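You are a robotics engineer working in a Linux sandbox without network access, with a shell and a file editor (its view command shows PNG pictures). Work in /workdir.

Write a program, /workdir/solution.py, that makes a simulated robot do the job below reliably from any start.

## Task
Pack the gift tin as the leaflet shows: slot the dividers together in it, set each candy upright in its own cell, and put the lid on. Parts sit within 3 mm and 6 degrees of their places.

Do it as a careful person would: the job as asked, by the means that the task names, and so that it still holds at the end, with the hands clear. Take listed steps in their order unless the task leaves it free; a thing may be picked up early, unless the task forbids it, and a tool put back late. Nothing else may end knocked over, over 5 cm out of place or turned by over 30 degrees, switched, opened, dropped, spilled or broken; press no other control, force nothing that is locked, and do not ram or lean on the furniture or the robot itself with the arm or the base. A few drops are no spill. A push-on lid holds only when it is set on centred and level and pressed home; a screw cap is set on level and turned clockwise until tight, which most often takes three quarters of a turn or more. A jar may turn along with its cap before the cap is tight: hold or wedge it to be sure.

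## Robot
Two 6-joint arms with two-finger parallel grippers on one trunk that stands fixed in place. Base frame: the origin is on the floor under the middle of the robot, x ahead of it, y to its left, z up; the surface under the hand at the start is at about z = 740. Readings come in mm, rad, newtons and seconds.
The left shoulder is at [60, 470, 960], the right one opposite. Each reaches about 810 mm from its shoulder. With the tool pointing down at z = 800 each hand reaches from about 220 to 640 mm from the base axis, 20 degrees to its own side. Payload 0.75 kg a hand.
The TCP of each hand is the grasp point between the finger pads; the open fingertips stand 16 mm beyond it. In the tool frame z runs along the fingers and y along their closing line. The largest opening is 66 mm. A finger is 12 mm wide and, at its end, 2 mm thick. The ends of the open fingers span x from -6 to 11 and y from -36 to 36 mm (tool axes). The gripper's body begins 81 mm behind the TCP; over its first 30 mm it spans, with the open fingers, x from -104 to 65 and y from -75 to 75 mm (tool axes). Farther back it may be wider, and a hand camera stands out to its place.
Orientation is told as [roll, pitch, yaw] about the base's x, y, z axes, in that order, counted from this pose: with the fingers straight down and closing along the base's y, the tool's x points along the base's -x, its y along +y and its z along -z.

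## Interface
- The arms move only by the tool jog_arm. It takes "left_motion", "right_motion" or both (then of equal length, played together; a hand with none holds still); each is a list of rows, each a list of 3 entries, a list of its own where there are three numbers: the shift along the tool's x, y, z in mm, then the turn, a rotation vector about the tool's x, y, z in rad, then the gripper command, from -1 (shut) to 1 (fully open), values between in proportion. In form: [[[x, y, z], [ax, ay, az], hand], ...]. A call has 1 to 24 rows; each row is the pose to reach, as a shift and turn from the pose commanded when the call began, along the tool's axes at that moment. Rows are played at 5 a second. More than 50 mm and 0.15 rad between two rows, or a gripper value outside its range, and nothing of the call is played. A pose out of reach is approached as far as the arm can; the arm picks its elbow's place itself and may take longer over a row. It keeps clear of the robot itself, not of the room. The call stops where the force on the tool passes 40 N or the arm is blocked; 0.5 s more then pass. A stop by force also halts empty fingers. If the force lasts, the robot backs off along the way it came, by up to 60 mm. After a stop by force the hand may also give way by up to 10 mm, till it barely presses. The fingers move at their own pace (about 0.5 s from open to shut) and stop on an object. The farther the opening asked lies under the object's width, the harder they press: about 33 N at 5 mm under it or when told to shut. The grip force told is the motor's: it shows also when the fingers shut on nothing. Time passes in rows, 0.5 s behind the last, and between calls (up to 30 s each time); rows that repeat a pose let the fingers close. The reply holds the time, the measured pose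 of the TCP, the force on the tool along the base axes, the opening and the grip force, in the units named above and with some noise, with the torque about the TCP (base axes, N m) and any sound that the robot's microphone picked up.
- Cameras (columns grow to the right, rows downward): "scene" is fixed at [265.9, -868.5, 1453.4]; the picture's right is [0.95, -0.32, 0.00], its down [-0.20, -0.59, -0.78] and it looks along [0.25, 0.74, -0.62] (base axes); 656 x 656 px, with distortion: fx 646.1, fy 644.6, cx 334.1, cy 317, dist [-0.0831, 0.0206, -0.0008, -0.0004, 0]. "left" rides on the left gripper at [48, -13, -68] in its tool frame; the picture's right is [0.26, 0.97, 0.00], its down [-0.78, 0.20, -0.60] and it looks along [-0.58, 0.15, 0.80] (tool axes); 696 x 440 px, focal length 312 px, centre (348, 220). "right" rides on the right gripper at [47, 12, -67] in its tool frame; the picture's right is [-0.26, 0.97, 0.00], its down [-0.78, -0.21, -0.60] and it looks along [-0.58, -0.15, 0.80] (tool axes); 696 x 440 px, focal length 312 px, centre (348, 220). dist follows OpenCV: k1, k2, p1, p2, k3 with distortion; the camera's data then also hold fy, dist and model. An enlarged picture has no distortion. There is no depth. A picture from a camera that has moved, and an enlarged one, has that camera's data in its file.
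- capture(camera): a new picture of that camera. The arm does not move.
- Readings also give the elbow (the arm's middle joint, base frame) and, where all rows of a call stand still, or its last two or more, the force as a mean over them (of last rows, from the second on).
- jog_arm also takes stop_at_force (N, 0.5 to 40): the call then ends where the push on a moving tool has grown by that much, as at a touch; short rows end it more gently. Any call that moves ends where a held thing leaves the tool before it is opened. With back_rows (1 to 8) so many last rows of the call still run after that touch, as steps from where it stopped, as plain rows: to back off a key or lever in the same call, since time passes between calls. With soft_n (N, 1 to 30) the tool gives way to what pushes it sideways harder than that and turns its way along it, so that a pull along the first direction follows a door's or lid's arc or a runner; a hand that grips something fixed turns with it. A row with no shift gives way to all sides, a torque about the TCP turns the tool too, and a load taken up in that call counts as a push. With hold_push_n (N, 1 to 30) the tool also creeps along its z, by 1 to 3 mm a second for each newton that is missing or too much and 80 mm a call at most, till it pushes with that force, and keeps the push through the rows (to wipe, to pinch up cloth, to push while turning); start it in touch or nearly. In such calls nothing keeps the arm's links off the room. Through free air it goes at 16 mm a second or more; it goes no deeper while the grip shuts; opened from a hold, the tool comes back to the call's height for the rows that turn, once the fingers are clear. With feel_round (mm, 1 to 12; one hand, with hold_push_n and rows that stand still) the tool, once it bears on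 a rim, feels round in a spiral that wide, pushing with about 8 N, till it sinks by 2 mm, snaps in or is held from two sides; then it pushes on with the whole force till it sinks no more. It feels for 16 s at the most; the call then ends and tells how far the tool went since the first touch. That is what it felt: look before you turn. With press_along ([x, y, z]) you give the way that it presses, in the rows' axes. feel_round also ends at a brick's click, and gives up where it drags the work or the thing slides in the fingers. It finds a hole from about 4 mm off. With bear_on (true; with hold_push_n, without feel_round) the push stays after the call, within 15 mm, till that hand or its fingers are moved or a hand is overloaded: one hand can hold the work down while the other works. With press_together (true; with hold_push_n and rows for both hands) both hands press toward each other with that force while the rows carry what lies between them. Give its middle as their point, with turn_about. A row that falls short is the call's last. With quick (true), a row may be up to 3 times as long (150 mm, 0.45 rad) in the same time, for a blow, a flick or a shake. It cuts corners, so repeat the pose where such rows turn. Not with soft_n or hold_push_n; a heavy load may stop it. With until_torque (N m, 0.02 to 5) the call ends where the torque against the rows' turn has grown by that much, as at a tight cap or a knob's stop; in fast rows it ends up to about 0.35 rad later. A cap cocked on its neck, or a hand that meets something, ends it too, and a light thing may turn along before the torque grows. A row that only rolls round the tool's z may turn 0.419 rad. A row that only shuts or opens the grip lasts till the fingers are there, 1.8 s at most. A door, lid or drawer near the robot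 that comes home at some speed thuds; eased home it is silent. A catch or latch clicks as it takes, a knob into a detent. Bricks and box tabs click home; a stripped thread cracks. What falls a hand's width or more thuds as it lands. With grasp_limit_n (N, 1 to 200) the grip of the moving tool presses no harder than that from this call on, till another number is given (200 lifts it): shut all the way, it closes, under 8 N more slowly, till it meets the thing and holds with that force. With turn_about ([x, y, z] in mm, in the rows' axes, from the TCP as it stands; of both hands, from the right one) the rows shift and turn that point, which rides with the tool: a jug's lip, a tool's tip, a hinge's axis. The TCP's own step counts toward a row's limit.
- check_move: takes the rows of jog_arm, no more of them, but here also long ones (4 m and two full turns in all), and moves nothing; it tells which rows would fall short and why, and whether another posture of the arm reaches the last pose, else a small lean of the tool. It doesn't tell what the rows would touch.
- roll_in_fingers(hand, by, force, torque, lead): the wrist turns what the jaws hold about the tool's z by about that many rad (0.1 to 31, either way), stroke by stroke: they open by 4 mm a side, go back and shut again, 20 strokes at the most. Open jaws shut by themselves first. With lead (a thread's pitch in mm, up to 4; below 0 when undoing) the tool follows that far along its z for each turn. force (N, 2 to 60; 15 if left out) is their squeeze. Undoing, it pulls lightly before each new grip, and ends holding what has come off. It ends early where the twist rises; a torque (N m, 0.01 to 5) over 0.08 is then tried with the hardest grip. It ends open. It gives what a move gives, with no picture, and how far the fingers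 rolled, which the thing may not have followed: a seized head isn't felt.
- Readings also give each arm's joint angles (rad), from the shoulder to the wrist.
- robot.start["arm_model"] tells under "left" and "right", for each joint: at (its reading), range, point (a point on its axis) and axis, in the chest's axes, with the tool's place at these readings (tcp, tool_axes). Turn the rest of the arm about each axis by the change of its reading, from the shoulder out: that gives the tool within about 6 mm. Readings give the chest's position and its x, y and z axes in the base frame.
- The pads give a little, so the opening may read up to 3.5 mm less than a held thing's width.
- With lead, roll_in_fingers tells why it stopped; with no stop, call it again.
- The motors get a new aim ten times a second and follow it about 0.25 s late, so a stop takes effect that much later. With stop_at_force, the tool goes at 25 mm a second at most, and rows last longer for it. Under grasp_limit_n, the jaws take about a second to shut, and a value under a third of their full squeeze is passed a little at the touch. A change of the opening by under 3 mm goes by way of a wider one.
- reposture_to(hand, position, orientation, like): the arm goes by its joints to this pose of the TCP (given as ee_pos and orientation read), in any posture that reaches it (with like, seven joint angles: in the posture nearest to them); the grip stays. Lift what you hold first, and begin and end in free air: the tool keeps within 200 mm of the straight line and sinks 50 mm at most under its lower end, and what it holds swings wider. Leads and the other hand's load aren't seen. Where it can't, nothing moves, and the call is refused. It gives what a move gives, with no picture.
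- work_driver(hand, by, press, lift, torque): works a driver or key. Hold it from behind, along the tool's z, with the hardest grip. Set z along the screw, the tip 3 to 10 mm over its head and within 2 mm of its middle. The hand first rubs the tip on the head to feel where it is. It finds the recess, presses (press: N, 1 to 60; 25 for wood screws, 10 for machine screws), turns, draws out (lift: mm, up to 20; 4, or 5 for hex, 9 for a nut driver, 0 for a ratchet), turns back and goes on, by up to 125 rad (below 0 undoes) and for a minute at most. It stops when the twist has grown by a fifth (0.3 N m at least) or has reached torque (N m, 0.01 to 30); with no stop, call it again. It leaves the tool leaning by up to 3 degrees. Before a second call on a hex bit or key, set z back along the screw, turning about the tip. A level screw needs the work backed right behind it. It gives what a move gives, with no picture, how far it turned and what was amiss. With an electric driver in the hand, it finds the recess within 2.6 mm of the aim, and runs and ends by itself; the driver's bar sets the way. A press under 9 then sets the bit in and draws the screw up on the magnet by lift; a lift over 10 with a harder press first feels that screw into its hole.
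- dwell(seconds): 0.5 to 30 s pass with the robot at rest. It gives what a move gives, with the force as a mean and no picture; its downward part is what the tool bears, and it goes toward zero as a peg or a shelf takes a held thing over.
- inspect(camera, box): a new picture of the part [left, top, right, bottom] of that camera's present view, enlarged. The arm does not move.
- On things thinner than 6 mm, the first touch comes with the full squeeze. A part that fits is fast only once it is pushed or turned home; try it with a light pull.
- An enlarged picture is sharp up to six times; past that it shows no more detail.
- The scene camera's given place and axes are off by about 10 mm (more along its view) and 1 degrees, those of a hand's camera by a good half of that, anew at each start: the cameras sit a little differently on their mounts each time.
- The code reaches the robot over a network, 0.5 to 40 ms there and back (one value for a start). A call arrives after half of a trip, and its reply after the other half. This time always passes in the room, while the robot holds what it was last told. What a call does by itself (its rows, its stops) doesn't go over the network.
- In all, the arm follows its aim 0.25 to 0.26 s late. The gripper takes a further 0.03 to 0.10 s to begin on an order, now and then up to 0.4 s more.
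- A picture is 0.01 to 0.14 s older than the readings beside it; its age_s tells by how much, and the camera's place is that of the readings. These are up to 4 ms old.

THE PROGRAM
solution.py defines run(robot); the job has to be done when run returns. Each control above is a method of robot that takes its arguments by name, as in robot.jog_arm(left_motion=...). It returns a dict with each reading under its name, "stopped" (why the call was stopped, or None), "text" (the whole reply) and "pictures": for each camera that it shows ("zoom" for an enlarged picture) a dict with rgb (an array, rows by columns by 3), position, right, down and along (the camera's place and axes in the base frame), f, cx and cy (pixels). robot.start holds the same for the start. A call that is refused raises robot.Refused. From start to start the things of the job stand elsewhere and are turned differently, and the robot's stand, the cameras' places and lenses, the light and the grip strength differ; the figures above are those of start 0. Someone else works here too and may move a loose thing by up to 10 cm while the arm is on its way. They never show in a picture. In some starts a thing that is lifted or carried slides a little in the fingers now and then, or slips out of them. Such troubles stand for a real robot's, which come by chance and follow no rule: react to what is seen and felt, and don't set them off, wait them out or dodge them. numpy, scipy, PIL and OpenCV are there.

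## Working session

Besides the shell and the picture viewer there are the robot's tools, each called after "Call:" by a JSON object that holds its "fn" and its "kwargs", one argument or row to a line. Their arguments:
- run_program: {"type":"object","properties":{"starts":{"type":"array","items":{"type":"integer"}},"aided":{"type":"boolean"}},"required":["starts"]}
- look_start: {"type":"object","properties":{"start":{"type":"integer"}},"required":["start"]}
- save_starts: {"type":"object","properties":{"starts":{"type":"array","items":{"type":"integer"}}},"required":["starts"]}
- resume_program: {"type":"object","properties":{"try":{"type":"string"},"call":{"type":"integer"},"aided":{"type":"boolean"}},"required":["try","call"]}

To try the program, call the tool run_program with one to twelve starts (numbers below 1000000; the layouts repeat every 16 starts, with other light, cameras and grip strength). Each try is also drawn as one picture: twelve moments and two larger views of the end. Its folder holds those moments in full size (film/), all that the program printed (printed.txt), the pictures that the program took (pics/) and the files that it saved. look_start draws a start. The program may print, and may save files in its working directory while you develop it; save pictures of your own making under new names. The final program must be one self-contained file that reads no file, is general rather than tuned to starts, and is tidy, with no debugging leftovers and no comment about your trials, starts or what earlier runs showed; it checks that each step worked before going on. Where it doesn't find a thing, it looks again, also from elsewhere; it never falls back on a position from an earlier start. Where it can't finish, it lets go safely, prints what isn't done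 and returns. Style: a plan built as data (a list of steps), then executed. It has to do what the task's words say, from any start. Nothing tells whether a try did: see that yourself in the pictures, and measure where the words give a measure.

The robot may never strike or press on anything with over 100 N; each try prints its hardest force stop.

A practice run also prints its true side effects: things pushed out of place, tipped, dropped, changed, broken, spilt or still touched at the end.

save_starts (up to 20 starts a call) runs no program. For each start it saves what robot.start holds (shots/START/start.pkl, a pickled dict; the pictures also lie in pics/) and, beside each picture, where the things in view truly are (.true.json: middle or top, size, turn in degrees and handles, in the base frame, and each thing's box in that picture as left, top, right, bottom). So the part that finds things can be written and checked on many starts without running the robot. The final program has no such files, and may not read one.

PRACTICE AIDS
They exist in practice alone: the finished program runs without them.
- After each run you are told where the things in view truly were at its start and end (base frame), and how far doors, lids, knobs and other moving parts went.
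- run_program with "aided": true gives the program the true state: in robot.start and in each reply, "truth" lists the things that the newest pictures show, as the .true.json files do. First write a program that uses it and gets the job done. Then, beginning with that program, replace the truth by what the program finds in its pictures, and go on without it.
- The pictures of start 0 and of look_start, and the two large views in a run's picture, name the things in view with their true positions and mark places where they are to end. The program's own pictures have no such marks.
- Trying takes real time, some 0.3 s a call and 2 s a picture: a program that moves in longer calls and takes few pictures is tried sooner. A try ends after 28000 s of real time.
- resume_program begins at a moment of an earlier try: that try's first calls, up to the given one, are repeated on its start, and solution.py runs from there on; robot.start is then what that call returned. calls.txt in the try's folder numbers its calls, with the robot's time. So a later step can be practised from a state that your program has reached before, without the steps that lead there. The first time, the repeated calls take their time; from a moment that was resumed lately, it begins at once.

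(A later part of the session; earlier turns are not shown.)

Call:
{"fn": "run_program", "kwargs": {
  "starts": [10],
  "aided": true
}}

```text
start 10: the program ran to its end; ended at 1 s after 7 calls; force stops 0; side effects: none; picture: runs/003_start10/film.png
truly, at the start (base frame, mm): gift tin middle [594.0, 73.0, 761.0], turned -168.0 degrees; short divider middle [420.0, 399.0, 756.0], turned -5.0 degrees; long divider middle [417.0, 359.0, 756.0], turned -5.0 degrees; short divider middle [413.0, 319.0, 756.0], turned -5.0 degrees; long divider middle [410.0, 279.0, 756.0], turned -5.0 degrees; pecan praline middle [341.0, -247.0, 755.0], turned -172.0 degrees; divinity candy middle [538.0, -368.0, 755.0], turned -53.0 degrees; pecan chocolate middle [437.0, 43.0, 755.0], turned 165.0 degrees; pecan praline middle [651.0, -352.0, 755.0], turned -138.0 degrees; foil truffle middle [635.0, -93.0, 755.0], turned 101.0 degrees; pecan praline middle [284.0, -276.0, 755.0], turned -152.0 degrees; pecan chocolate middle [432.0, -277.0, 759.0], turned -96.0 degrees; divinity candy middle [466.0, -143.0, 759.0], turned -126.0 degrees; pecan praline middle [400.0, 135.0, 755.0], turned -40.0 degrees; window lid middle [734.0, 319.0, 759.0], turned -114.0 degrees; divider block middle [415.0, 339.0, 747.0], turned -95.0 degrees
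truly, at the end (base frame, mm): gift tin middle [594.0, 73.0, 761.0], turned -168.0 degrees; short divider middle [420.0, 399.0, 756.0], turned -5.0 degrees; long divider middle [417.0, 359.0, 756.0], turned -5.0 degrees; short divider middle [413.0, 319.0, 756.0], turned -5.0 degrees; long divider middle [410.0, 279.0, 756.0], turned -5.0 degrees; pecan praline middle [341.0, -247.0, 755.0], turned -172.0 degrees; divinity candy middle [538.0, -368.0, 755.0], turned -53.0 degrees; pecan chocolate middle [437.0, 43.0, 755.0], turned 165.0 degrees; pecan praline middle [651.0, -352.0, 755.0], turned -138.0 degrees; foil truffle middle [635.0, -93.0, 755.0], turned 101.0 degrees; pecan praline middle [284.0, -276.0, 755.0], turned -152.0 degrees; pecan chocolate middle [432.0, -277.0, 759.0], turned -96.0 degrees; divinity candy middle [466.0, -143.0, 759.0], turned -126.0 degrees; pecan praline middle [400.0, 135.0, 755.0], turned -40.0 degrees; window lid middle [734.0, 319.0, 759.0], turned -114.0 degrees; divider block middle [415.0, 339.0, 747.0], turned -95.0 degrees
l1 (656, 656, 3) {'position': array([ 147.5, -653.6, 1394.5]), 'right': array([ 0.836 , -0.5487,  0.    ]), 'down': array([-0.3471, -0.5287, -0.7746]), 'along': array([ 0.425 ,  0.6475, -0.6325]), 'f': 3273.3, 'cx': -272.8, 'cy': 1182.9, 'age_s': 0.094}
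l2 (656, 656, 3) {'position': array([ 147.5, -653.6, 1394.5]), 'right': array([ 0.836 , -0.5487,  0.    ]), 'down': array([-0.3471, -0.5287, -0.7746]), 'along': array([ 0.425 ,  0.6475, -0.6325]), 'f': 2793.0, 'cx': -697.7, 'cy': 764.4, 'age_s': 0.105}
l3 (656, 656, 3) {'position': array([ 147.5, -653.6, 1394.5]), 'right': array([ 0.836 , -0.5487,  0.    ]), 'down': array([-0.3471, -0.5287, -0.7746]), 'along': array([ 0.425 ,  0.6475, -0.6325]), 'f': 3336.4, 'cx': -28.9, 'cy': 740.9, 'age_s': 0.058}
l4 (656, 656, 3) {'position': array([ 147.5, -653.6, 1394.5]), 'right': array([ 0.836 , -0.5487,  0.    ]), 'down': array([-0.3471, -0.5287, -0.7746]), 'along': array([ 0.425 ,  0.6475, -0.6325]), 'f': 2679.7, 'cx': -385.7, 'cy': 397.0, 'age_s': 0.105}
tin (656, 656, 3) {'position': array([ 147.5, -653.6, 1394.5]), 'right': array([ 0.836 , -0.5487,  0.    ]), 'down': array([-0.3471, -0.5287, -0.7746]), 'along': array([ 0.425 ,  0.6475, -0.6325]), 'f': 2648.7, 'cx': 433.9, 'cy': 405.7, 'age_s': 0.105}
rack (656, 656, 3) {'position': array([ 147.5, -653.6, 1394.5]), 'right': array([ 0.836 , -0.5487,  0.    ]), 'down': array([-0.3471, -0.5287, -0.7746]), 'along': array([ 0.425 ,  0.6475, -0.6325]), 'f': 2948.6, 'cx': 1183.0, 'cy': 594.5, 'age_s': 0.058}
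lid (656, 656, 3) {'position': array([ 147.5, -653.6, 1394.5]), 'right': array([ 0.836 , -0.5487,  0.    ]), 'down': array([-0.3471, -0.5287, -0.7746]), 'along': array([ 0.425 ,  0.6475, -0.6325]), 'f': 3792.1, 'cx': 508.4, 'cy': 939.1, 'age_s': 0.109}
5.68 times; it has an f, cx and cy of its own
['Refused', 'start']
```

```bash
cd /workdir; ls -R runs/003_start10; cat > tmp/mont.py <<'E'
import sys
from PIL import Image
out=sys.argv[1]; cols=int(sys.argv[2]); sc=float(sys.argv[3]); fs=sys.argv[4:]
ims=[Image.open(f).convert('RGB') for f in fs]
ims=[i.resize((int(i.width*sc),int(i.height*sc)),Image.LANCZOS) for i in ims]
w=max(i.width for i in ims);h=max(i.height for i in ims)
rows=(len(ims)+cols-1)//cols
m=Image.new('RGB',(w*cols,h*rows))
for k,i in enumerate(ims): m.paste(i,((k%cols)*w,(k//cols)*h))
m.save(out)
E
cd runs/003_start10; python3 ../../tmp/mont.py ../../tmp/a.png 2 1 l1.png l2.png l3.png l4.png;  python3 ../../tmp/mont.py ../../tmp/b.png 3 0.8 tin.png rack.png lid.png
```

```text
runs/003_start10:
calls.txt
film
film.png
l1.png
l2.png
l3.png
l4.png
lid.png
pics
printed.txt
rack.png
solution.py
tin.png

runs/003_start10/film:
00_0s.png
01_0s.png
02_0s.png
03_0s.png
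04_0s.png
05_0s.png
06_1s.png
07_1s.png
08_1s.png
09_1s.png
10_1s.png
11_1s.png

runs/003_start10/pics:
000_left.json
000_left.png
000_right.json
000_right.png
000_scene.json
000_scene.png
001_zoom.json
001_zoom.png
002_zoom.json
002_zoom.png
003_zoom.json
003_zoom.png
004_zoom.json
004_zoom.png
005_zoom.json
005_zoom.png
006_zoom.json
006_zoom.png
007_zoom.json
007_zoom.png
```

View /workdir/tmp/a.png

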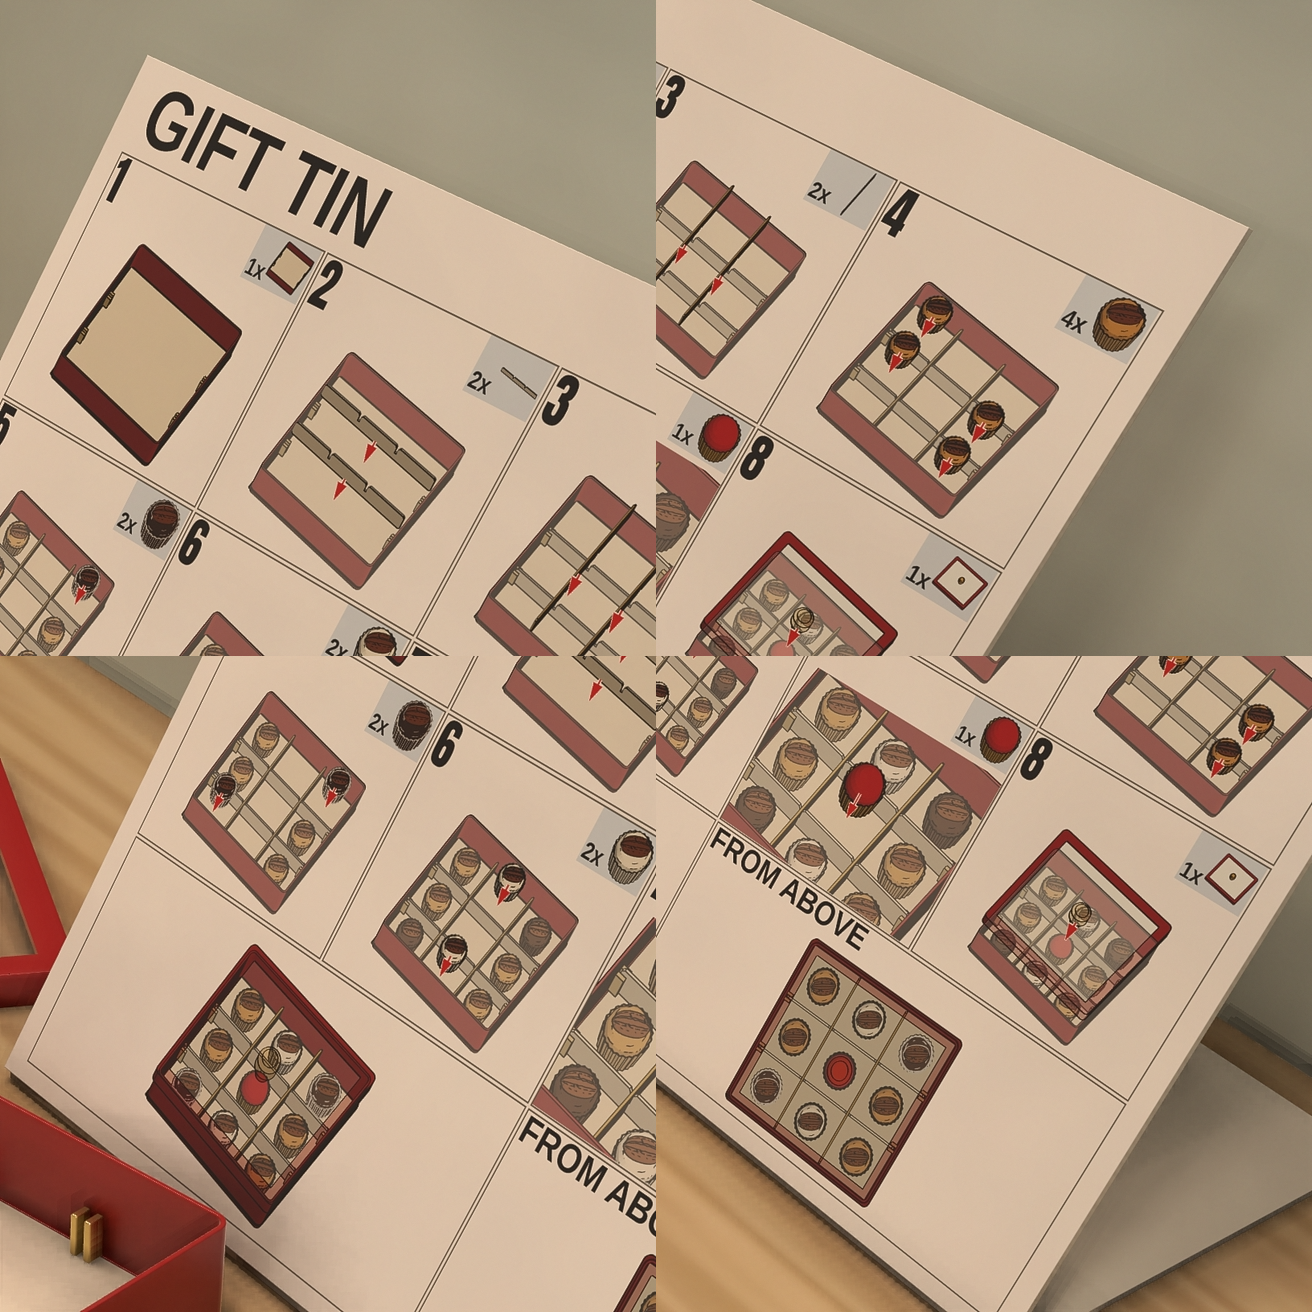

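View /workdir/tmp/b.png

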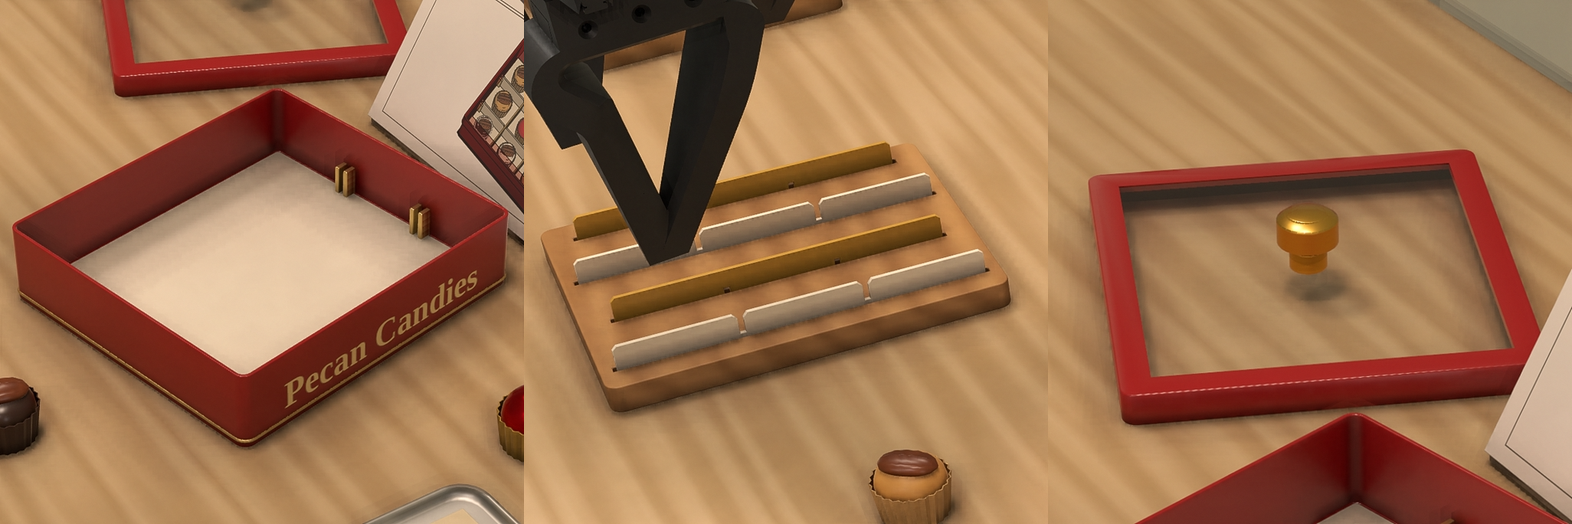

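```bash
cd /workdir; python3 - <<'E'
import pickle,numpy as np
for s in range(16):
    st=pickle.load(open(f'shots/{s}/start.pkl','rb'))
    from scipy.spatial.transform import Rotation as R
    o=[]
    for h in ['left','right']:
        p=st['pictures'][h]
        Rt=R.from_euler('xyz',st[h+'_orientation']).as_matrix()@np.diag([-1,1,-1.])
        o.append((np.round(Rt.T@(p['position']-st[h+'_ee_pos']),1).tolist(),np.round(Rt.T@p['along'],3).tolist(),p['f'],p['cx'],p['cy'],p.get('dist'),p['rgb'].shape))
    print(s,o, st['pictures']['scene']['f'],st['pictures']['scene']['rgb'].shape)
E
cat > lib0.py <<'E'
import numpy as np, pickle, time
from scipy.spatial.transform import Rotation as Rot
from PIL import Image
R0=np.diag([-1.,1.,-1.])
SH={'left':np.array([60.,470,960]),'right':np.array([60.,-470,960])}
def rz(a): return Rot.from_euler('z',a).as_matrix()
def pose(r,h):
    return np.array(r[h+'_ee_pos'],float), Rot.from_euler('xyz',r[h+'_orientation']).as_matrix()@R0
def ori(yaw,lean=0):
    return rz(np.radians(yaw))@Rot.from_euler('y',-np.radians(lean)).as_matrix()@R0
class Arm:
    def __init__(s,robot,h):
        s.robot=robot;s.h=h;s.r=robot.start;s.p,s.R=pose(s.r,h);s.g=1.
        s.cp,s.cR=s.p.copy(),s.R.copy()
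    def call(s,rows,**k):
        s.r=s.robot.jog_arm(**{s.h+'_motion':rows},**k)
        s.p,s.R=pose(s.r,s.h)
        return s.r
    def cmd(s,p,R,g=None,step=25,hold=1,**k):
        if g is None: g=s.g
        d=s.cR.T@(np.array(p,float)-s.cp); w=Rot.from_matrix(s.cR.T@R).as_rotvec()
        n=int(max(1,np.ceil(np.linalg.norm(d)/step),np.ceil(np.linalg.norm(w)/0.12)))
        if n+hold>24:
            s.cmd(s.cp+s.cR@d/2,s.cR@Rot.from_rotvec(w/2).as_matrix(),g,step,0,**k)
            return s.cmd(p,R,g,step,hold,**k)
        rows=[[(d*min(1,i/n)).tolist(),(w*min(1,i/n)).tolist(),g] for i in range(1,n+1+hold)]
        s.g=g
        r=s.call(rows,**k)
        s.cp,s.cR=np.array(p,float),R
        return r
    def err(s):
        return np.round(s.p-s.cp,1), np.round(np.degrees(Rot.from_matrix(s.R@s.cR.T).as_rotvec()),2)
E
cat > solution.py <<'E'
exec(open('/workdir/lib0.py').read())
def run(robot):
    T=robot.start['truth']
    print(type(T), T if isinstance(T,dict) else T[:2])
    L=Arm(robot,'left');Rr=Arm(robot,'right')
    t=time.time()
    r=L.cmd([340,340,900],ori(-5)); print(L.err(),time.time()-t); print(r['text']); print(r.keys(), r['pictures'].keys())
    robot.capture(camera='left')
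    r=L.cmd([400,359,810],ori(-5)); print(L.err())
    r=robot.capture(camera='left'); print(r['text'],r.keys())
    r=L.cmd([400,359,810],ori(-5),g=-1,hold=3); print(L.err())
    robot.capture(camera='left')
    r=L.cmd([400,359,810],ori(-5),g=0,hold=3); print(L.err(),r['left_gripper_width'])
    robot.capture(camera='left')
    r=L.cmd([420,200,900],ori(-35),g=1); print(L.err())
    r=L.cmd([500,130,880],ori(-35)); print(L.err())
    robot.capture(camera='left')
    r=L.cmd([540,110,840],ori(-35)); print(L.err(),r['text'])
    robot.capture(camera='left')
    r=L.cmd([400,200,900],ori(-35)); print(L.err())
    p=L.cp.copy();R=L.cR.copy()
    for ax in range(3):
        for k in list(range(1,9))+list(range(7,-9,-1))+list(range(-7,1)):
            q=p.copy();q[ax]+=k
            r=L.cmd(q,R,hold=0); print(ax,k,np.round(L.p-p,1),L.err()[1],r['left_wrist_force'],r['left_joint angles'])
E
```

```text
0 [([47.5, -11.7, -68.0], [-0.578, 0.151, 0.802], 311.8, 348.0, 220.0, None, (440, 696, 3)), ([47.4, 11.5, -67.0], [-0.578, -0.154, 0.801], 311.8, 348.0, 220.0, None, (440, 696, 3))] 646.1 (656, 656, 3)
1 [([47.0, -13.6, -68.2], [-0.577, 0.153, 0.802], 311.8, 348.0, 220.0, None, (440, 696, 3)), ([47.8, 13.3, -67.8], [-0.577, -0.152, 0.802], 311.8, 348.0, 220.0, None, (440, 696, 3))] 827.1 (656, 656, 3)
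2 [([47.2, -13.3, -68.4], [-0.578, 0.152, 0.802], 311.8, 348.0, 220.0, None, (440, 696, 3)), ([47.9, 13.3, -68.2], [-0.577, -0.152, 0.802], 311.8, 348.0, 220.0, None, (440, 696, 3))] 827.1 (656, 656, 3)
3 [([46.5, -13.1, -68.2], [-0.578, 0.152, 0.802], 311.8, 348.0, 220.0, None, (440, 696, 3)), ([48.3, 12.9, -67.8], [-0.577, -0.153, 0.803], 311.8, 348.0, 220.0, None, (440, 696, 3))] 648.2 (656, 656, 3)
4 [([47.2, -12.2, -68.5], [-0.578, 0.153, 0.802], 311.8, 348.0, 220.0, None, (440, 696, 3)), ([48.2, 12.7, -67.9], [-0.578, -0.152, 0.802], 311.8, 348.0, 220.0, None, (440, 696, 3))] 677.9 (656, 656, 3)
5 [([48.4, -13.4, -68.1], [-0.577, 0.154, 0.802], 311.8, 348.0, 220.0, None, (440, 696, 3)), ([46.6, 13.1, -67.9], [-0.576, -0.151, 0.804], 311.8, 348.0, 220.0, None, (440, 696, 3))] 827.1 (656, 656, 3)
6 [([46.7, -13.2, -68.2], [-0.577, 0.151, 0.803], 311.8, 348.0, 220.0, None, (440, 696, 3)), ([48.2, 12.5, -67.9], [-0.576, -0.153, 0.803], 311.8, 348.0, 220.0, None, (440, 696, 3))] 827.1 (656, 656, 3)
7 [([42.0, -12.0, -61.8], [-0.577, 0.152, 0.803], 311.8, 348.0, 220.0, None, (440, 696, 3)), ([47.8, 13.0, -67.8], [-0.577, -0.152, 0.803], 311.8, 348.0, 220.0, None, (440, 696, 3))] 827.1 (656, 656, 3)
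8 [([47.0, -13.1, -68.2], [-0.577, 0.151, 0.803], 311.8, 348.0, 220.0, None, (440, 696, 3)), ([47.8, 13.2, -67.5], [-0.577, -0.155, 0.802], 311.8, 348.0, 220.0, None, (440, 696, 3))] 610.3 (656, 656, 3)
9 [([48.3, -12.4, -68.4], [-0.577, 0.154, 0.802], 311.8, 348.0, 220.0, None, (440, 696, 3)), ([46.9, 12.4, -67.7], [-0.577, -0.153, 0.802], 311.8, 348.0, 220.0, None, (440, 696, 3))] 765.8 (656, 656, 3)
10 [([48.2, -13.2, -68.0], [-0.577, 0.151, 0.802], 311.8, 348.0, 220.0, None, (440, 696, 3)), ([46.8, 13.1, -67.8], [-0.577, -0.154, 0.802], 311.8, 348.0, 220.0, None, (440, 696, 3))] 667.8 (656, 656, 3)
11 [([47.0, -12.9, -68.0], [-0.576, 0.153, 0.803], 311.8, 348.0, 220.0, None, (440, 696, 3)), ([48.2, 12.9, -67.8], [-0.577, -0.151, 0.803], 311.8, 348.0, 220.0, None, (440, 696, 3))] 642.2 (656, 656, 3)
12 [([47.4, -11.7, -68.1], [-0.576, 0.152, 0.803], 311.8, 348.0, 220.0, None, (440, 696, 3)), ([48.1, 11.9, -68.1], [-0.576, -0.152, 0.803], 311.8, 348.0, 220.0, None, (440, 696, 3))] 774.4 (656, 656, 3)
13 [([48.3, -13.6, -68.1], [-0.576, 0.152, 0.803], 311.8, 348.0, 220.0, None, (440, 696, 3)), ([47.3, 13.8, -67.5], [-0.576, -0.155, 0.803], 311.8, 348.0, 220.0, None, (440, 696, 3))] 745.4 (656, 656, 3)
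14 [([46.7, -12.0, -68.3], [-0.576, 0.151, 0.803], 311.8, 348.0, 220.0, None, (440, 696, 3)), ([47.9, 12.2, -67.7], [-0.576, -0.154, 0.803], 311.8, 348.0, 220.0, None, (440, 696, 3))] 827.1 (656, 656, 3)
15 [([47.2, -11.8, -67.9], [-0.579, 0.152, 0.801], 311.8, 348.0, 220.0, None, (440, 696, 3)), ([47.8, 11.7, -67.5], [-0.578, -0.153, 0.801], 311.8, 348.0, 220.0, None, (440, 696, 3))] 827.1 (656, 656, 3)
```

Call:
{"fn": "run_program", "kwargs": {
  "starts": [10],
  "aided": true
}}

```text
start 10: the program ran to its end; ended at 86 s after 110 calls; force stops 0; side effects: none; picture: runs/004_start10/film.png
truly, at the start (base frame, mm): gift tin middle [594.0, 73.0, 761.0], turned -168.0 degrees; short divider middle [420.0, 399.0, 756.0], turned -5.0 degrees; long divider middle [417.0, 359.0, 756.0], turned -5.0 degrees; short divider middle [413.0, 319.0, 756.0], turned -5.0 degrees; long divider middle [410.0, 279.0, 756.0], turned -5.0 degrees; pecan praline middle [341.0, -247.0, 755.0], turned -172.0 degrees; divinity candy middle [538.0, -368.0, 755.0], turned -53.0 degrees; pecan chocolate middle [437.0, 43.0, 755.0], turned 165.0 degrees; pecan praline middle [651.0, -352.0, 755.0], turned -138.0 degrees; foil truffle middle [635.0, -93.0, 755.0], turned 101.0 degrees; pecan praline middle [284.0, -276.0, 755.0], turned -152.0 degrees; pecan chocolate middle [432.0, -277.0, 759.0], turned -96.0 degrees; divinity candy middle [466.0, -143.0, 759.0], turned -126.0 degrees; pecan praline middle [400.0, 135.0, 755.0], turned -40.0 degrees; window lid middle [734.0, 319.0, 759.0], turned -114.0 degrees; divider block middle [415.0, 339.0, 747.0], turned -95.0 degrees
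truly, at the end (base frame, mm): gift tin middle [594.0, 73.0, 761.0], turned -168.0 degrees; short divider middle [420.0, 399.0, 756.0], turned -5.0 degrees; long divider middle [417.0, 359.0, 756.0], turned -5.0 degrees; short divider middle [413.0, 319.0, 756.0], turned -5.0 degrees; long divider middle [410.0, 279.0, 756.0], turned -5.0 degrees; pecan praline middle [341.0, -247.0, 755.0], turned -172.0 degrees; divinity candy middle [538.0, -368.0, 755.0], turned -53.0 degrees; pecan chocolate middle [437.0, 43.0, 755.0], turned 165.0 degrees; pecan praline middle [651.0, -352.0, 755.0], turned -138.0 degrees; foil truffle middle [635.0, -93.0, 755.0], turned 101.0 degrees; pecan praline middle [284.0, -276.0, 755.0], turned -152.0 degrees; pecan chocolate middle [432.0, -277.0, 759.0], turned -96.0 degrees; divinity candy middle [466.0, -143.0, 759.0], turned -126.0 degrees; pecan praline middle [400.0, 135.0, 755.0], turned -40.0 degrees; window lid middle [734.0, 319.0, 759.0], turned -114.0 degrees; divider block middle [415.0, 339.0, 747.0], turned -95.0 degrees
]
2 7 [-0.8 -0.1  3.4] [0.23 0.33 0.11] [0.4, -0.8, 0.6] [0.674, 0.353, 0.0, 1.623, 0.0, 1.175, 0.063]
2 6 [-0.6  0.   3.4] [0.23 0.33 0.11] [0.4, -1.2, 0.2] [0.672, 0.353, 0.0, 1.623, 0.0, 1.175, 0.063]
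2 5 [-0.5  0.   3.5] [0.16 0.23 0.11] [1.3, -0.5, 0.2] [0.672, 0.353, 0.0, 1.623, 0.0, 1.173, 0.063]
2 4 [ 0.  -0.5  3.3] [0.07 0.09 0.11] [1.4, -1.1, -0.1] [0.672, 0.353, 0.0, 1.623, 0.0, 1.169, 0.063]
2 3 [ 0.3 -0.8  3.2] [0.   0.   0.11] [1.7, -1.6, 1.2] [0.672, 0.353, 0.0, 1.623, 0.0, 1.168, 0.063]
2 2 [ 0.6 -1.2  3.2] [-0.03 -0.05  0.11] [1.9, -0.8, 0.4] [0.672, 0.353, 0.0, 1.623, 0.0, 1.164, 0.063]
2 1 [ 0.7 -1.3  2.7] [-0.16 -0.23  0.11] [0.7, -1.4, 0.0] [0.672, 0.353, 0.0, 1.625, 0.0, 1.161, 0.063]
2 0 [ 0.9 -1.5  2.1] [-0.23 -0.33  0.11] [1.9, -1.5, 1.1] [0.672, 0.353, 0.0, 1.627, 0.0, 1.155, 0.063]
2 -1 [ 1.2 -1.8  1.8] [-0.42 -0.4   0.11] [2.0, -1.1, 1.2] [0.672, 0.353, 0.0, 1.628, 0.0, 1.152, 0.063]
2 -2 [ 0.9 -1.6  0.9] [-0.36 -0.31  0.11] [1.8, -1.2, 1.0] [0.672, 0.353, 0.0, 1.632, 0.0, 1.15, 0.063]
2 -3 [ 0.3 -1.  -0.4] [-0.23 -0.33  0.11] [1.7, -1.4, 1.6] [0.672, 0.353, 0.0, 1.635, 0.0, 1.147, 0.063]
2 -4 [ 0.4 -1.1 -0.9] [-0.39 -0.36  0.11] [1.3, -1.9, 2.1] [0.672, 0.353, 0.0, 1.637, 0.0, 1.143, 0.063]
2 -5 [ 0.5 -1.  -1. ] [-0.39 -0.36  0.11] [1.0, -0.6, 1.8] [0.672, 0.353, 0.0, 1.637, 0.0, 1.143, 0.063]
2 -6 [ 1.  -1.4 -1.8] [-0.49 -0.5   0.11] [1.0, -0.3, 3.0] [0.672, 0.353, 0.0, 1.641, 0.0, 1.136, 0.063]
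2 -7 [ 0.5 -1.  -2.8] [-0.49 -0.5   0.11] [0.9, -0.8, 2.3] [0.672, 0.353, 0.0, 1.644, 0.0, 1.133, 0.063]
2 -8 [ 0.4 -0.9 -3. ] [-0.49 -0.5   0.11] [-0.4, -0.4, 1.6] [0.672, 0.353, 0.0, 1.644, 0.0, 1.133, 0.063]
2 -7 [ 0.4 -0.9 -3.1] [-0.49 -0.5   0.11] [-1.0, -0.1, 1.4] [0.672, 0.353, 0.0, 1.644, 0.0, 1.133, 0.063]
2 -6 [ 0.3 -0.9 -3.2] [-0.42 -0.4   0.11] [-0.7, 0.2, 0.6] [0.672, 0.353, 0.0, 1.644, 0.0, 1.133, 0.063]
2 -5 [ 0.3 -0.8 -3.2] [-0.42 -0.4   0.11] [-0.9, 0.5, 0.1] [0.672, 0.353, 0.0, 1.644, 0.0, 1.133, 0.063]
2 -4 [ 0.  -0.5 -3.2] [-0.3  -0.42  0.11] [-0.5, 1.4, -0.5] [0.672, 0.353, 0.0, 1.644, 0.0, 1.136, 0.063]
2 -3 [-0.2 -0.7 -3.3] [-0.3  -0.42  0.11] [0.0, 0.7, 0.0] [0.672, 0.353, 0.0, 1.644, 0.0, 1.136, 0.063]
2 -2 [-0.5 -0.5 -3.2] [-0.23 -0.33  0.11] [-1.0, -0.3, -0.4] [0.672, 0.353, 0.0, 1.644, 0.0, 1.138, 0.063]
2 -1 [-1.1  0.3 -3.2] [-0.13 -0.19  0.11] [-1.6, 1.2, 0.0] [0.672, 0.353, 0.0, 1.644, 0.0, 1.141, 0.063]
2 0 [-1.6  0.7 -2.7] [0.03 0.05 0.11] [-1.7, 1.0, -1.7] [0.672, 0.353, 0.0, 1.642, 0.0, 1.147, 0.063]
```

```bash
cd /workdir/runs/004_start10; cut -c1-400 printed.txt | grep -n "" | sed -n '1,135p' | cut -c1-260; ls pics | head -40; ls pics | wc -l; head -5 calls.txt | cut -c1-300
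```

```text
1:<class 'list'> [{'name': 'gift tin', 'centre': [594.0, 73.0, 761.0], 'size': [182.0, 166.0, 42.0], 'yaw': -168.0, 'tilt': 0, 'foot_top_z': [740.0, 782.0]}, {'name': 'short divider', 'centre': [420.0, 399.0, 756.0], 'size': [158.0, 2.0, 20.0], 'yaw': -5.0, 't
2:(array([-0.9, -0.2, -4. ]), array([0.19, 0.9 , 0.01])) 2.2376163005828857
3:clock: 2.4
4:left_ee_pos: [339.1, 339.8, 896.0]
5:left_orientation: [0.002, 0.016, -0.087]
6:left_wrist_force: [5.0, -2.0, -0.5]
7:left_wrist_torque: [0.05, 0.11, 0.02]
8:left_gripper_width: 65.9
9:left_grasp_force: 0.0
10:left_joint angles: [0.435, 0.002, 0.0, 2.149, 0.003, 1.009, 0.344]
11:left_elbow: [115.2, 447.2, 1263.5]
12:right_ee_pos: [272.4, -99.1, 1072.0]
13:right_orientation: [-0.01, 0.005, 0.002]
14:right_wrist_force: [-0.4, -1.1, -0.4]
15:right_wrist_torque: [0.09, -0.05, 0.02]
16:right_gripper_width: 66.0
17:right_grasp_force: 0.1
18:right_joint angles: [1.051, 0.25, 0.0, 1.203, 0.0, 1.702, 1.049]
19:right_elbow: [126.3, -354.8, 1237.6]
20:left joints allow a turn about the tool's z of: [3.316, -2.618]
21:chest position: [0.1, -0.1, 960.0]
22:chest axes: [[1.0, 0.0, 0.0], [0.0, 1.0, 0.0], [0.0, 0.0, 1.0]]
23:dict_keys(['stopped', 'text', 'clock', 'left_ee_pos', 'left_orientation', 'left_wrist_force', 'left_wrist_torque', 'left_gripper_width', 'left_grasp_force', 'left_joint angles', 'left_elbow', 'right_ee_pos', 'right_orientation', 'right_wrist_force', 'right_
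24:(array([-2. , -1.6,  3.3]), array([-0.57,  0.05, -0.1 ]))
25:taken dict_keys(['stopped', 'text', 'taken', 'truth', 'pictures'])
26:(array([-0.7, -1.6,  3.8]), array([-0.82, -0.16, -0.1 ]))
27:(array([ 0.1, -0.8,  3.7]), array([-0.54, -0.24, -0.22])) 32.8
28:(array([-1.2,  1.6,  4. ]), array([-0.39, -0.36,  0.39]))
29:(array([-0.6,  0.2,  3. ]), array([-0.42, -0.4 ,  0.11]))
30:(array([ 3. , -7.8, 35.5]), array([-2.46, -3.03,  0.21])) clock: 12.9
31:left_ee_pos: [543.0, 102.2, 875.5]
32:left_orientation: [-0.005, -0.068, -0.607]
33:left_wrist_force: [-11.8, 9.1, 4.2]
34:left_wrist_torque: [-0.1, -0.07, -0.01]
35:left_gripper_width: 66.3
36:left_grasp_force: 0.1
37:left_joint angles: [0.651, 1.121, 0.0, 0.323, 0.002, 1.63, 0.042]
38:left_elbow: [293.6, 290.2, 1037.1]
39:right_ee_pos: [272.2, -99.2, 1072.0]
40:right_orientation: [-0.012, 0.005, 0.002]
41:right_wrist_force: [-0.1, -0.3, -0.4]
42:right_wrist_torque: [0.05, 0.01, -0.03]
43:right_gripper_width: 66.0
44:right_grasp_force: 0.0
45:right_joint angles: [1.051, 0.25, 0.0, 1.201, 0.0, 1.703, 1.049]
46:right_elbow: [126.3, -354.8, 1237.6]
47:left joints allow a turn about the tool's z of: [2.967, -2.967]
48:chest position: [0.1, -0.1, 960.0]
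49:chest axes: [[1.0, 0.0, 0.0], [0.0, 1.0, 0.0], [0.0, 0.0, 1.0]]
50:(array([ 0.4, -0.3, -9.4]), array([0.56, 0.8 , 0.11]))
51:0 1 [ 0.   0.3 -9.7] [0.62 0.89 0.11] [4.3, -2.9, -0.7] [0.67, 0.377, 0.0, 1.63, 0.002, 1.154, 0.059]
52:0 2 [ 0.   0.4 -9.6] [0.62 0.89 0.11] [2.2, -1.4, -1.2] [0.67, 0.377, 0.0, 1.63, 0.002, 1.154, 0.059]
53:0 3 [ 0.9  1.4 -9.2] [0.59 0.85 0.22] [0.7, 0.5, -1.7] [0.667, 0.377, 0.0, 1.63, 0.002, 1.154, 0.058]
54:0 4 [ 1.2  1.5 -8.9] [0.59 0.85 0.22] [0.0, -1.0, -0.9] [0.667, 0.377, 0.0, 1.63, 0.002, 1.154, 0.058]
55:0 5 [ 1.7  1.5 -8.6] [0.52 0.75 0.22] [-1.4, 0.1, -1.8] [0.665, 0.375, 0.0, 1.628, 0.002, 1.154, 0.056]
56:0 6 [ 2.7  1.4 -7.7] [0.39 0.56 0.22] [-1.1, -0.3, -0.4] [0.663, 0.375, 0.0, 1.627, 0.002, 1.154, 0.054]
57:0 7 [ 5.3  1.3 -5.9] [0.14 0.39 0.22] [-2.2, -0.1, -2.8] [0.66, 0.375, 0.0, 1.62, 0.002, 1.154, 0.051]
58:0 8 [ 6.6  0.6 -4.3] [0.05 0.17 0.22] [-2.2, 1.9, -1.4] [0.66, 0.375, 0.0, 1.614, 0.002, 1.155, 0.051]
59:0 7 [ 6.7  0.5 -4.1] [0.02 0.13 0.22] [-1.2, 2.3, -1.8] [0.66, 0.375, 0.0, 1.613, 0.002, 1.155, 0.051]
60:0 6 [ 6.2  0.  -4. ] [-0.03  0.16  0.11] [0.7, -0.7, -0.7] [0.661, 0.375, 0.0, 1.613, 0.002, 1.157, 0.051]
61:0 5 [ 6.2 -0.1 -3.9] [-0.03  0.16  0.11] [2.5, -1.4, -0.5] [0.661, 0.375, 0.0, 1.613, 0.002, 1.157, 0.051]
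62:0 4 [ 5.   0.7 -5.2] [0.14 0.39 0.11] [4.2, -2.0, -0.7] [0.661, 0.375, 0.0, 1.618, 0.002, 1.157, 0.052]
63:0 3 [ 3.9  0.4 -5.9] [0.2  0.49 0.11] [3.5, -2.7, -0.2] [0.665, 0.375, 0.0, 1.62, 0.002, 1.157, 0.054]
64:0 2 [ 3.3  1.  -6.2] [0.33 0.47 0.11] [3.9, -2.7, 0.2] [0.665, 0.375, 0.0, 1.621, 0.002, 1.157, 0.054]
65:0 1 [ 2.7  0.2 -6.3] [0.33 0.47 0.11] [3.4, -1.4, 0.1] [0.667, 0.375, 0.0, 1.621, 0.002, 1.155, 0.056]
66:0 0 [ 0.4  0.6 -8.1] [0.49 0.7  0.11] [3.4, -2.8, -0.4] [0.668, 0.374, 0.0, 1.63, 0.002, 1.154, 0.058]
67:0 -1 [-0.3  0.  -8.5] [0.49 0.7  0.11] [4.8, -3.2, -0.7] [0.67, 0.374, 0.0, 1.632, 0.002, 1.154, 0.059]
68:0 -2 [-0.4  0.  -8.4] [0.49 0.7  0.11] [3.6, -3.3, -1.0] [0.672, 0.374, 0.0, 1.632, 0.002, 1.154, 0.059]
69:0 -3 [-2.7  0.3 -9.3] [0.62 0.89 0.11] [4.8, -3.4, -1.2] [0.674, 0.37, 0.0, 1.639, 0.002, 1.152, 0.063]
70:0 -4 [-3.8  0.1 -8.6] [0.62 0.89 0.11] [5.0, -4.1, -0.2] [0.675, 0.368, 0.0, 1.642, 0.002, 1.152, 0.065]
71:0 -5 [-4.5  0.8 -9.1] [ 0.56  0.8  -0.01] [4.6, -3.6, -0.8] [0.675, 0.365, 0.0, 1.648, 0.002, 1.147, 0.065]
72:0 -6 [-5.5 -0.1 -8.9] [ 0.56  0.8  -0.01] [5.0, -2.8, -0.2] [0.679, 0.363, 0.0, 1.649, 0.002, 1.147, 0.066]
73:0 -7 [-6.4 -0.4 -8.2] [ 0.56  0.8  -0.01] [4.9, -3.6, -0.3] [0.681, 0.361, 0.0, 1.651, 0.002, 1.147, 0.07]
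74:0 -8 [-7.9  0.6 -9. ] [ 0.62  0.89 -0.01] [5.0, -3.4, -1.5] [0.681, 0.358, 0.0, 1.66, 0.002, 1.143, 0.07]
75:0 -7 [-8.   0.7 -8.9] [ 0.62  0.89 -0.01] [4.3, -2.9, -1.3] [0.681, 0.356, 0.0, 1.662, 0.002, 1.143, 0.07]
76:0 -6 [-8.   0.8 -8.8] [ 0.62  0.89 -0.01] [0.2, -0.5, -1.8] [0.681, 0.356, 0.0, 1.662, 0.002, 1.143, 0.07]
77:0 -5 [-7.6  1.  -8.5] [0.56 0.8  0.11] [0.0, -0.4, -2.2] [0.681, 0.356, 0.0, 1.662, 0.002, 1.143, 0.07]
78:0 -4 [-7.8  0.9 -8.5] [0.56 0.8  0.11] [0.4, 0.1, -2.8] [0.679, 0.356, 0.0, 1.66, 0.002, 1.143, 0.07]
79:0 -3 [-6.4  0.7 -7.5] [0.46 0.66 0.11] [-0.5, 0.5, -1.6] [0.679, 0.356, 0.0, 1.658, 0.002, 1.143, 0.068]
80:0 -2 [-5.6  0.6 -6.7] [0.39 0.56 0.11] [-1.0, 1.1, -1.0] [0.677, 0.354, 0.0, 1.655, 0.002, 1.143, 0.068]
81:0 -1 [-4.   1.3 -5.8] [0.3  0.42 0.11] [-0.8, 1.0, -2.2] [0.674, 0.354, 0.0, 1.653, 0.002, 1.143, 0.065]
82:0 0 [-3.   0.8 -4.8] [0.16 0.23 0.11] [-1.4, 0.9, -1.6] [0.674, 0.354, 0.0, 1.648, 0.002, 1.147, 0.063]
83:1 1 [-2.7  0.9 -4.6] [0.16 0.23 0.11] [-1.0, 0.5, -1.1] [0.674, 0.354, 0.0, 1.648, 0.002, 1.147, 0.063]
84:1 2 [-2.   1.9 -4.2] [0.16 0.23 0.11] [0.5, -1.0, -1.0] [0.67, 0.354, 0.0, 1.648, 0.002, 1.147, 0.061]
85:1 3 [-1.1  2.7 -4.1] [0.16 0.23 0.22] [-0.3, -0.8, 0.0] [0.667, 0.354, 0.0, 1.648, 0.002, 1.147, 0.058]
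86:1 4 [-1.   2.9 -4.1] [0.16 0.23 0.22] [1.5, -1.6, -0.6] [0.667, 0.354, 0.0, 1.648, 0.002, 1.147, 0.058]
87:1 5 [-0.7  4.4 -4.3] [0.23 0.33 0.22] [3.0, -2.8, -0.2] [0.665, 0.354, 0.0, 1.648, 0.002, 1.147, 0.056]
88:1 6 [-0.7  5.8 -5.1] [0.29 0.42 0.22] [4.2, -3.4, 0.4] [0.661, 0.354, 0.0, 1.651, 0.002, 1.147, 0.052]
89:1 7 [-1.4  6.5 -5.9] [0.39 0.56 0.22] [4.6, -3.0, -0.1] [0.661, 0.353, 0.0, 1.655, 0.002, 1.147, 0.052]
90:1 8 [-1.5  8.6 -6.8] [0.49 0.7  0.22] [4.9, -3.2, -0.4] [0.656, 0.353, 0.0, 1.66, 0.002, 1.147, 0.047]
91:1 7 [-1.6  8.7 -6.8] [0.49 0.7  0.22] [3.1, -2.1, -0.1] [0.656, 0.353, 0.0, 1.66, 0.002, 1.147, 0.047]
92:1 6 [-1.7  8.3 -6.7] [0.53 0.75 0.11] [0.3, 0.1, -1.8] [0.658, 0.353, 0.0, 1.66, 0.002, 1.145, 0.047]
93:1 5 [-1.6  8.2 -6.5] [0.46 0.66 0.11] [0.6, 0.5, -1.2] [0.658, 0.353, 0.0, 1.66, 0.002, 1.145, 0.049]
94:1 4 [-0.7  7.  -5.4] [0.3  0.42 0.11] [-2.0, 1.9, -2.0] [0.66, 0.353, 0.0, 1.655, 0.002, 1.145, 0.049]
95:1 3 [-1.5  5.2 -5. ] [0.3  0.42 0.11] [-1.4, 1.5, -1.5] [0.663, 0.353, 0.0, 1.653, 0.002, 1.145, 0.052]
96:1 2 [-0.5  4.1 -3.6] [0.13 0.19 0.11] [-1.2, 2.4, -2.7] [0.665, 0.353, 0.0, 1.649, 0.0, 1.147, 0.054]
97:1 1 [-0.6  3.7 -3.5] [0.13 0.19 0.11] [-0.7, 2.0, -1.7] [0.665, 0.351, 0.0, 1.648, 0.0, 1.147, 0.054]
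98:1 0 [-1.2  2.  -2.3] [0.07 0.09 0.11] [-2.0, 1.0, -1.0] [0.668, 0.351, 0.0, 1.644, 0.0, 1.148, 0.058]
99:1 -1 [-1.   0.9 -1.5] [0.   0.   0.11] [-2.7, 2.2, -1.3] [0.67, 0.351, 0.0, 1.641, 0.0, 1.15, 0.059]
100:1 -2 [-0.7 -0.3 -0.1] [-0.23 -0.12  0.11] [-3.1, 2.3, -2.1] [0.672, 0.351, 0.0, 1.637, 0.0, 1.152, 0.061]
101:1 -3 [-0.8 -1.6  0.6] [-0.19 -0.08 -0.01] [-2.0, 1.9, -0.6] [0.675, 0.351, 0.0, 1.634, 0.0, 1.154, 0.063]
102:1 -4 [-1.7 -3.   0.6] [-0.19 -0.08 -0.01] [-2.6, 2.7, -1.2] [0.679, 0.353, 0.0, 1.634, 0.0, 1.154, 0.068]
103:1 -5 [-0.6 -3.9  1.9] [-0.39 -0.36 -0.01] [-2.9, 0.5, -1.3] [0.679, 0.353, 0.0, 1.628, 0.0, 1.154, 0.068]
104:1 -6 [-1.  -4.5  2.2] [-0.39 -0.36 -0.01] [-4.1, 2.7, -0.7] [0.681, 0.353, 0.0, 1.628, 0.0, 1.154, 0.07]
105:1 -7 [ 0.4 -6.3  4. ] [-0.55 -0.59 -0.01] [-3.5, 3.6, 0.0] [0.682, 0.353, 0.0, 1.62, 0.0, 1.155, 0.07]
106:1 -8 [-0.2 -7.   4.1] [-0.55 -0.59  0.11] [-3.1, 3.2, -0.6] [0.684, 0.353, 0.0, 1.62, 0.0, 1.155, 0.073]
107:1 -7 [-0.2 -7.   4.1] [-0.55 -0.59 -0.01] [-3.7, 3.0, -0.6] [0.684, 0.353, 0.0, 1.62, 0.0, 1.155, 0.072]
108:1 -6 [-0.1 -7.1  4.1] [-0.55 -0.59 -0.01] [-1.4, 1.8, -0.2] [0.684, 0.353, 0.0, 1.62, 0.0, 1.155, 0.073]
109:1 -5 [ 0.3 -6.2  4. ] [-0.55 -0.59  0.11] [0.9, -1.3, 2.0] [0.681, 0.353, 0.0, 1.62, 0.0, 1.155, 0.072]
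110:1 -4 [ 0.9 -5.5  3.7] [-0.55 -0.59  0.11] [0.3, -0.9, 0.9] [0.679, 0.353, 0.0, 1.62, 0.0, 1.155, 0.07]
111:1 -3 [ 1.5 -4.5  3.8] [-0.49 -0.5   0.11] [1.6, -1.4, 1.2] [0.677, 0.353, 0.0, 1.62, 0.0, 1.155, 0.066]
112:1 -2 [ 1.4 -4.3  3.7] [-0.49 -0.5   0.11] [0.9, -0.8, 0.5] [0.677, 0.353, 0.0, 1.621, 0.0, 1.155, 0.066]
113:1 -1 [ 1.  -2.8  2.3] [-0.39 -0.36  0.11] [0.6, -1.6, 0.5] [0.675, 0.353, 0.0, 1.625, 0.0, 1.155, 0.065]
114:1 0 [-0.9 -1.3  0. ] [-0.07 -0.09  0.11] [2.0, -3.0, 0.9] [0.675, 0.353, 0.0, 1.634, 0.0, 1.155, 0.065]
115:2 1 [-0.9 -1.1  0. ] [-0.07 -0.09  0.11] [0.8, 0.6, -0.1] [0.674, 0.353, 0.0, 1.634, 0.0, 1.155, 0.065]
116:2 2 [-0.9 -1.1  0. ] [-0.07 -0.09  0.11] [0.2, -0.7, 0.1] [0.674, 0.353, 0.0, 1.634, 0.0, 1.155, 0.065]
117:2 3 [-0.8 -1.   0. ] [-0.07 -0.09  0.11] [0.1, -0.3, -0.3] [0.674, 0.353, 0.0, 1.634, 0.0, 1.155, 0.065]
118:2 4 [-1.3 -0.6  0.1] [0.07 0.09 0.11] [-1.6, 0.0, -1.8] [0.674, 0.353, 0.0, 1.634, 0.0, 1.159, 0.065]
119:2 5 [-1.2 -0.6  0.2] [0.07 0.09 0.11] [-0.9, 0.9, -2.4] [0.674, 0.353, 0.0, 1.634, 0.0, 1.159, 0.063]
120:2 6 [-1.8  0.3  0.6] [0.3  0.42 0.11] [-1.9, 0.9, -1.7] [0.674, 0.353, 0.0, 1.632, 0.0, 1.166, 0.063]
121:2 7 [-1.8  0.3  1. ] [0.3  0.42 0.11] [-1.9, 0.9, -1.8] [0.674, 0.353, 0.0, 1.63, 0.0, 1.168, 0.063]
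122:2 8 [-0.8 -0.1  3.1] [0.23 0.33 0.11] [-2.0, 1.5, -1.4] [0.674, 0.353, 0.0, 1.623, 0.0, 1.173, 0.063]
123:2 7 [-0.8 -0.1  3.4] [0.23 0.33 0.11] [0.4, -0.8, 0.6] [0.674, 0.353, 0.0, 1.623, 0.0, 1.175, 0.063]
124:2 6 [-0.6  0.   3.4] [0.23 0.33 0.11] [0.4, -1.2, 0.2] [0.672, 0.353, 0.0, 1.623, 0.0, 1.175, 0.063]
125:2 5 [-0.5  0.   3.5] [0.16 0.23 0.11] [1.3, -0.5, 0.2] [0.672, 0.353, 0.0, 1.623, 0.0, 1.173, 0.063]
126:2 4 [ 0.  -0.5  3.3] [0.07 0.09 0.11] [1.4, -1.1, -0.1] [0.672, 0.353, 0.0, 1.623, 0.0, 1.169, 0.063]
127:2 3 [ 0.3 -0.8  3.2] [0.   0.   0.11] [1.7, -1.6, 1.2] [0.672, 0.353, 0.0, 1.623, 0.0, 1.168, 0.063]
128:2 2 [ 0.6 -1.2  3.2] [-0.03 -0.05  0.11] [1.9, -0.8, 0.4] [0.672, 0.353, 0.0, 1.623, 0.0, 1.164, 0.063]
129:2 1 [ 0.7 -1.3  2.7] [-0.16 -0.23  0.11] [0.7, -1.4, 0.0] [0.672, 0.353, 0.0, 1.625, 0.0, 1.161, 0.063]
130:2 0 [ 0.9 -1.5  2.1] [-0.23 -0.33  0.11] [1.9, -1.5, 1.1] [0.672, 0.353, 0.0, 1.627, 0.0, 1.155, 0.063]
131:2 -1 [ 1.2 -1.8  1.8] [-0.42 -0.4   0.11] [2.0, -1.1, 1.2] [0.672, 0.353, 0.0, 1.628, 0.0, 1.152, 0.063]
132:2 -2 [ 0.9 -1.6  0.9] [-0.36 -0.31  0.11] [1.8, -1.2, 1.0] [0.672, 0.353, 0.0, 1.632, 0.0, 1.15, 0.063]
133:2 -3 [ 0.3 -1.  -0.4] [-0.23 -0.33  0.11] [1.7, -1.4, 1.6] [0.672, 0.353, 0.0, 1.635, 0.0, 1.147, 0.063]
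134:2 -4 [ 0.4 -1.1 -0.9] [-0.39 -0.36  0.11] [1.3, -1.9, 2.1] [0.672, 0.353, 0.0, 1.637, 0.0, 1.143, 0.063]
135:2 -5 [ 0.5 -1.  -1. ] [-0.39 -0.36  0.11] [1.0, -0.6, 1.8] [0.672, 0.353, 0.0, 1.637, 0.0, 1.143, 0.063]
000_left.json
000_left.png
000_right.json
000_right.png
000_scene.json
000_scene.png
002_left.json
002_left.png
004_left.json
004_left.png
007_left.json
007_left.png
009_left.json
009_left.png
013_left.json
013_left.png
015_left.json
015_left.png
18
1 2.4 s jog_arm
2 2.4 s capture
3 4.1 s jog_arm
4 4.2 s capture
5 5.9 s jog_arm
```

```bash
cd /workdir/runs/004_start10/pics; python3 /workdir/tmp/mont.py /workdir/tmp/a.png 2 1 002_left.png 004_left.png 007_left.png 009_left.png 013_left.png 015_left.png
```

```text
(no output)
```

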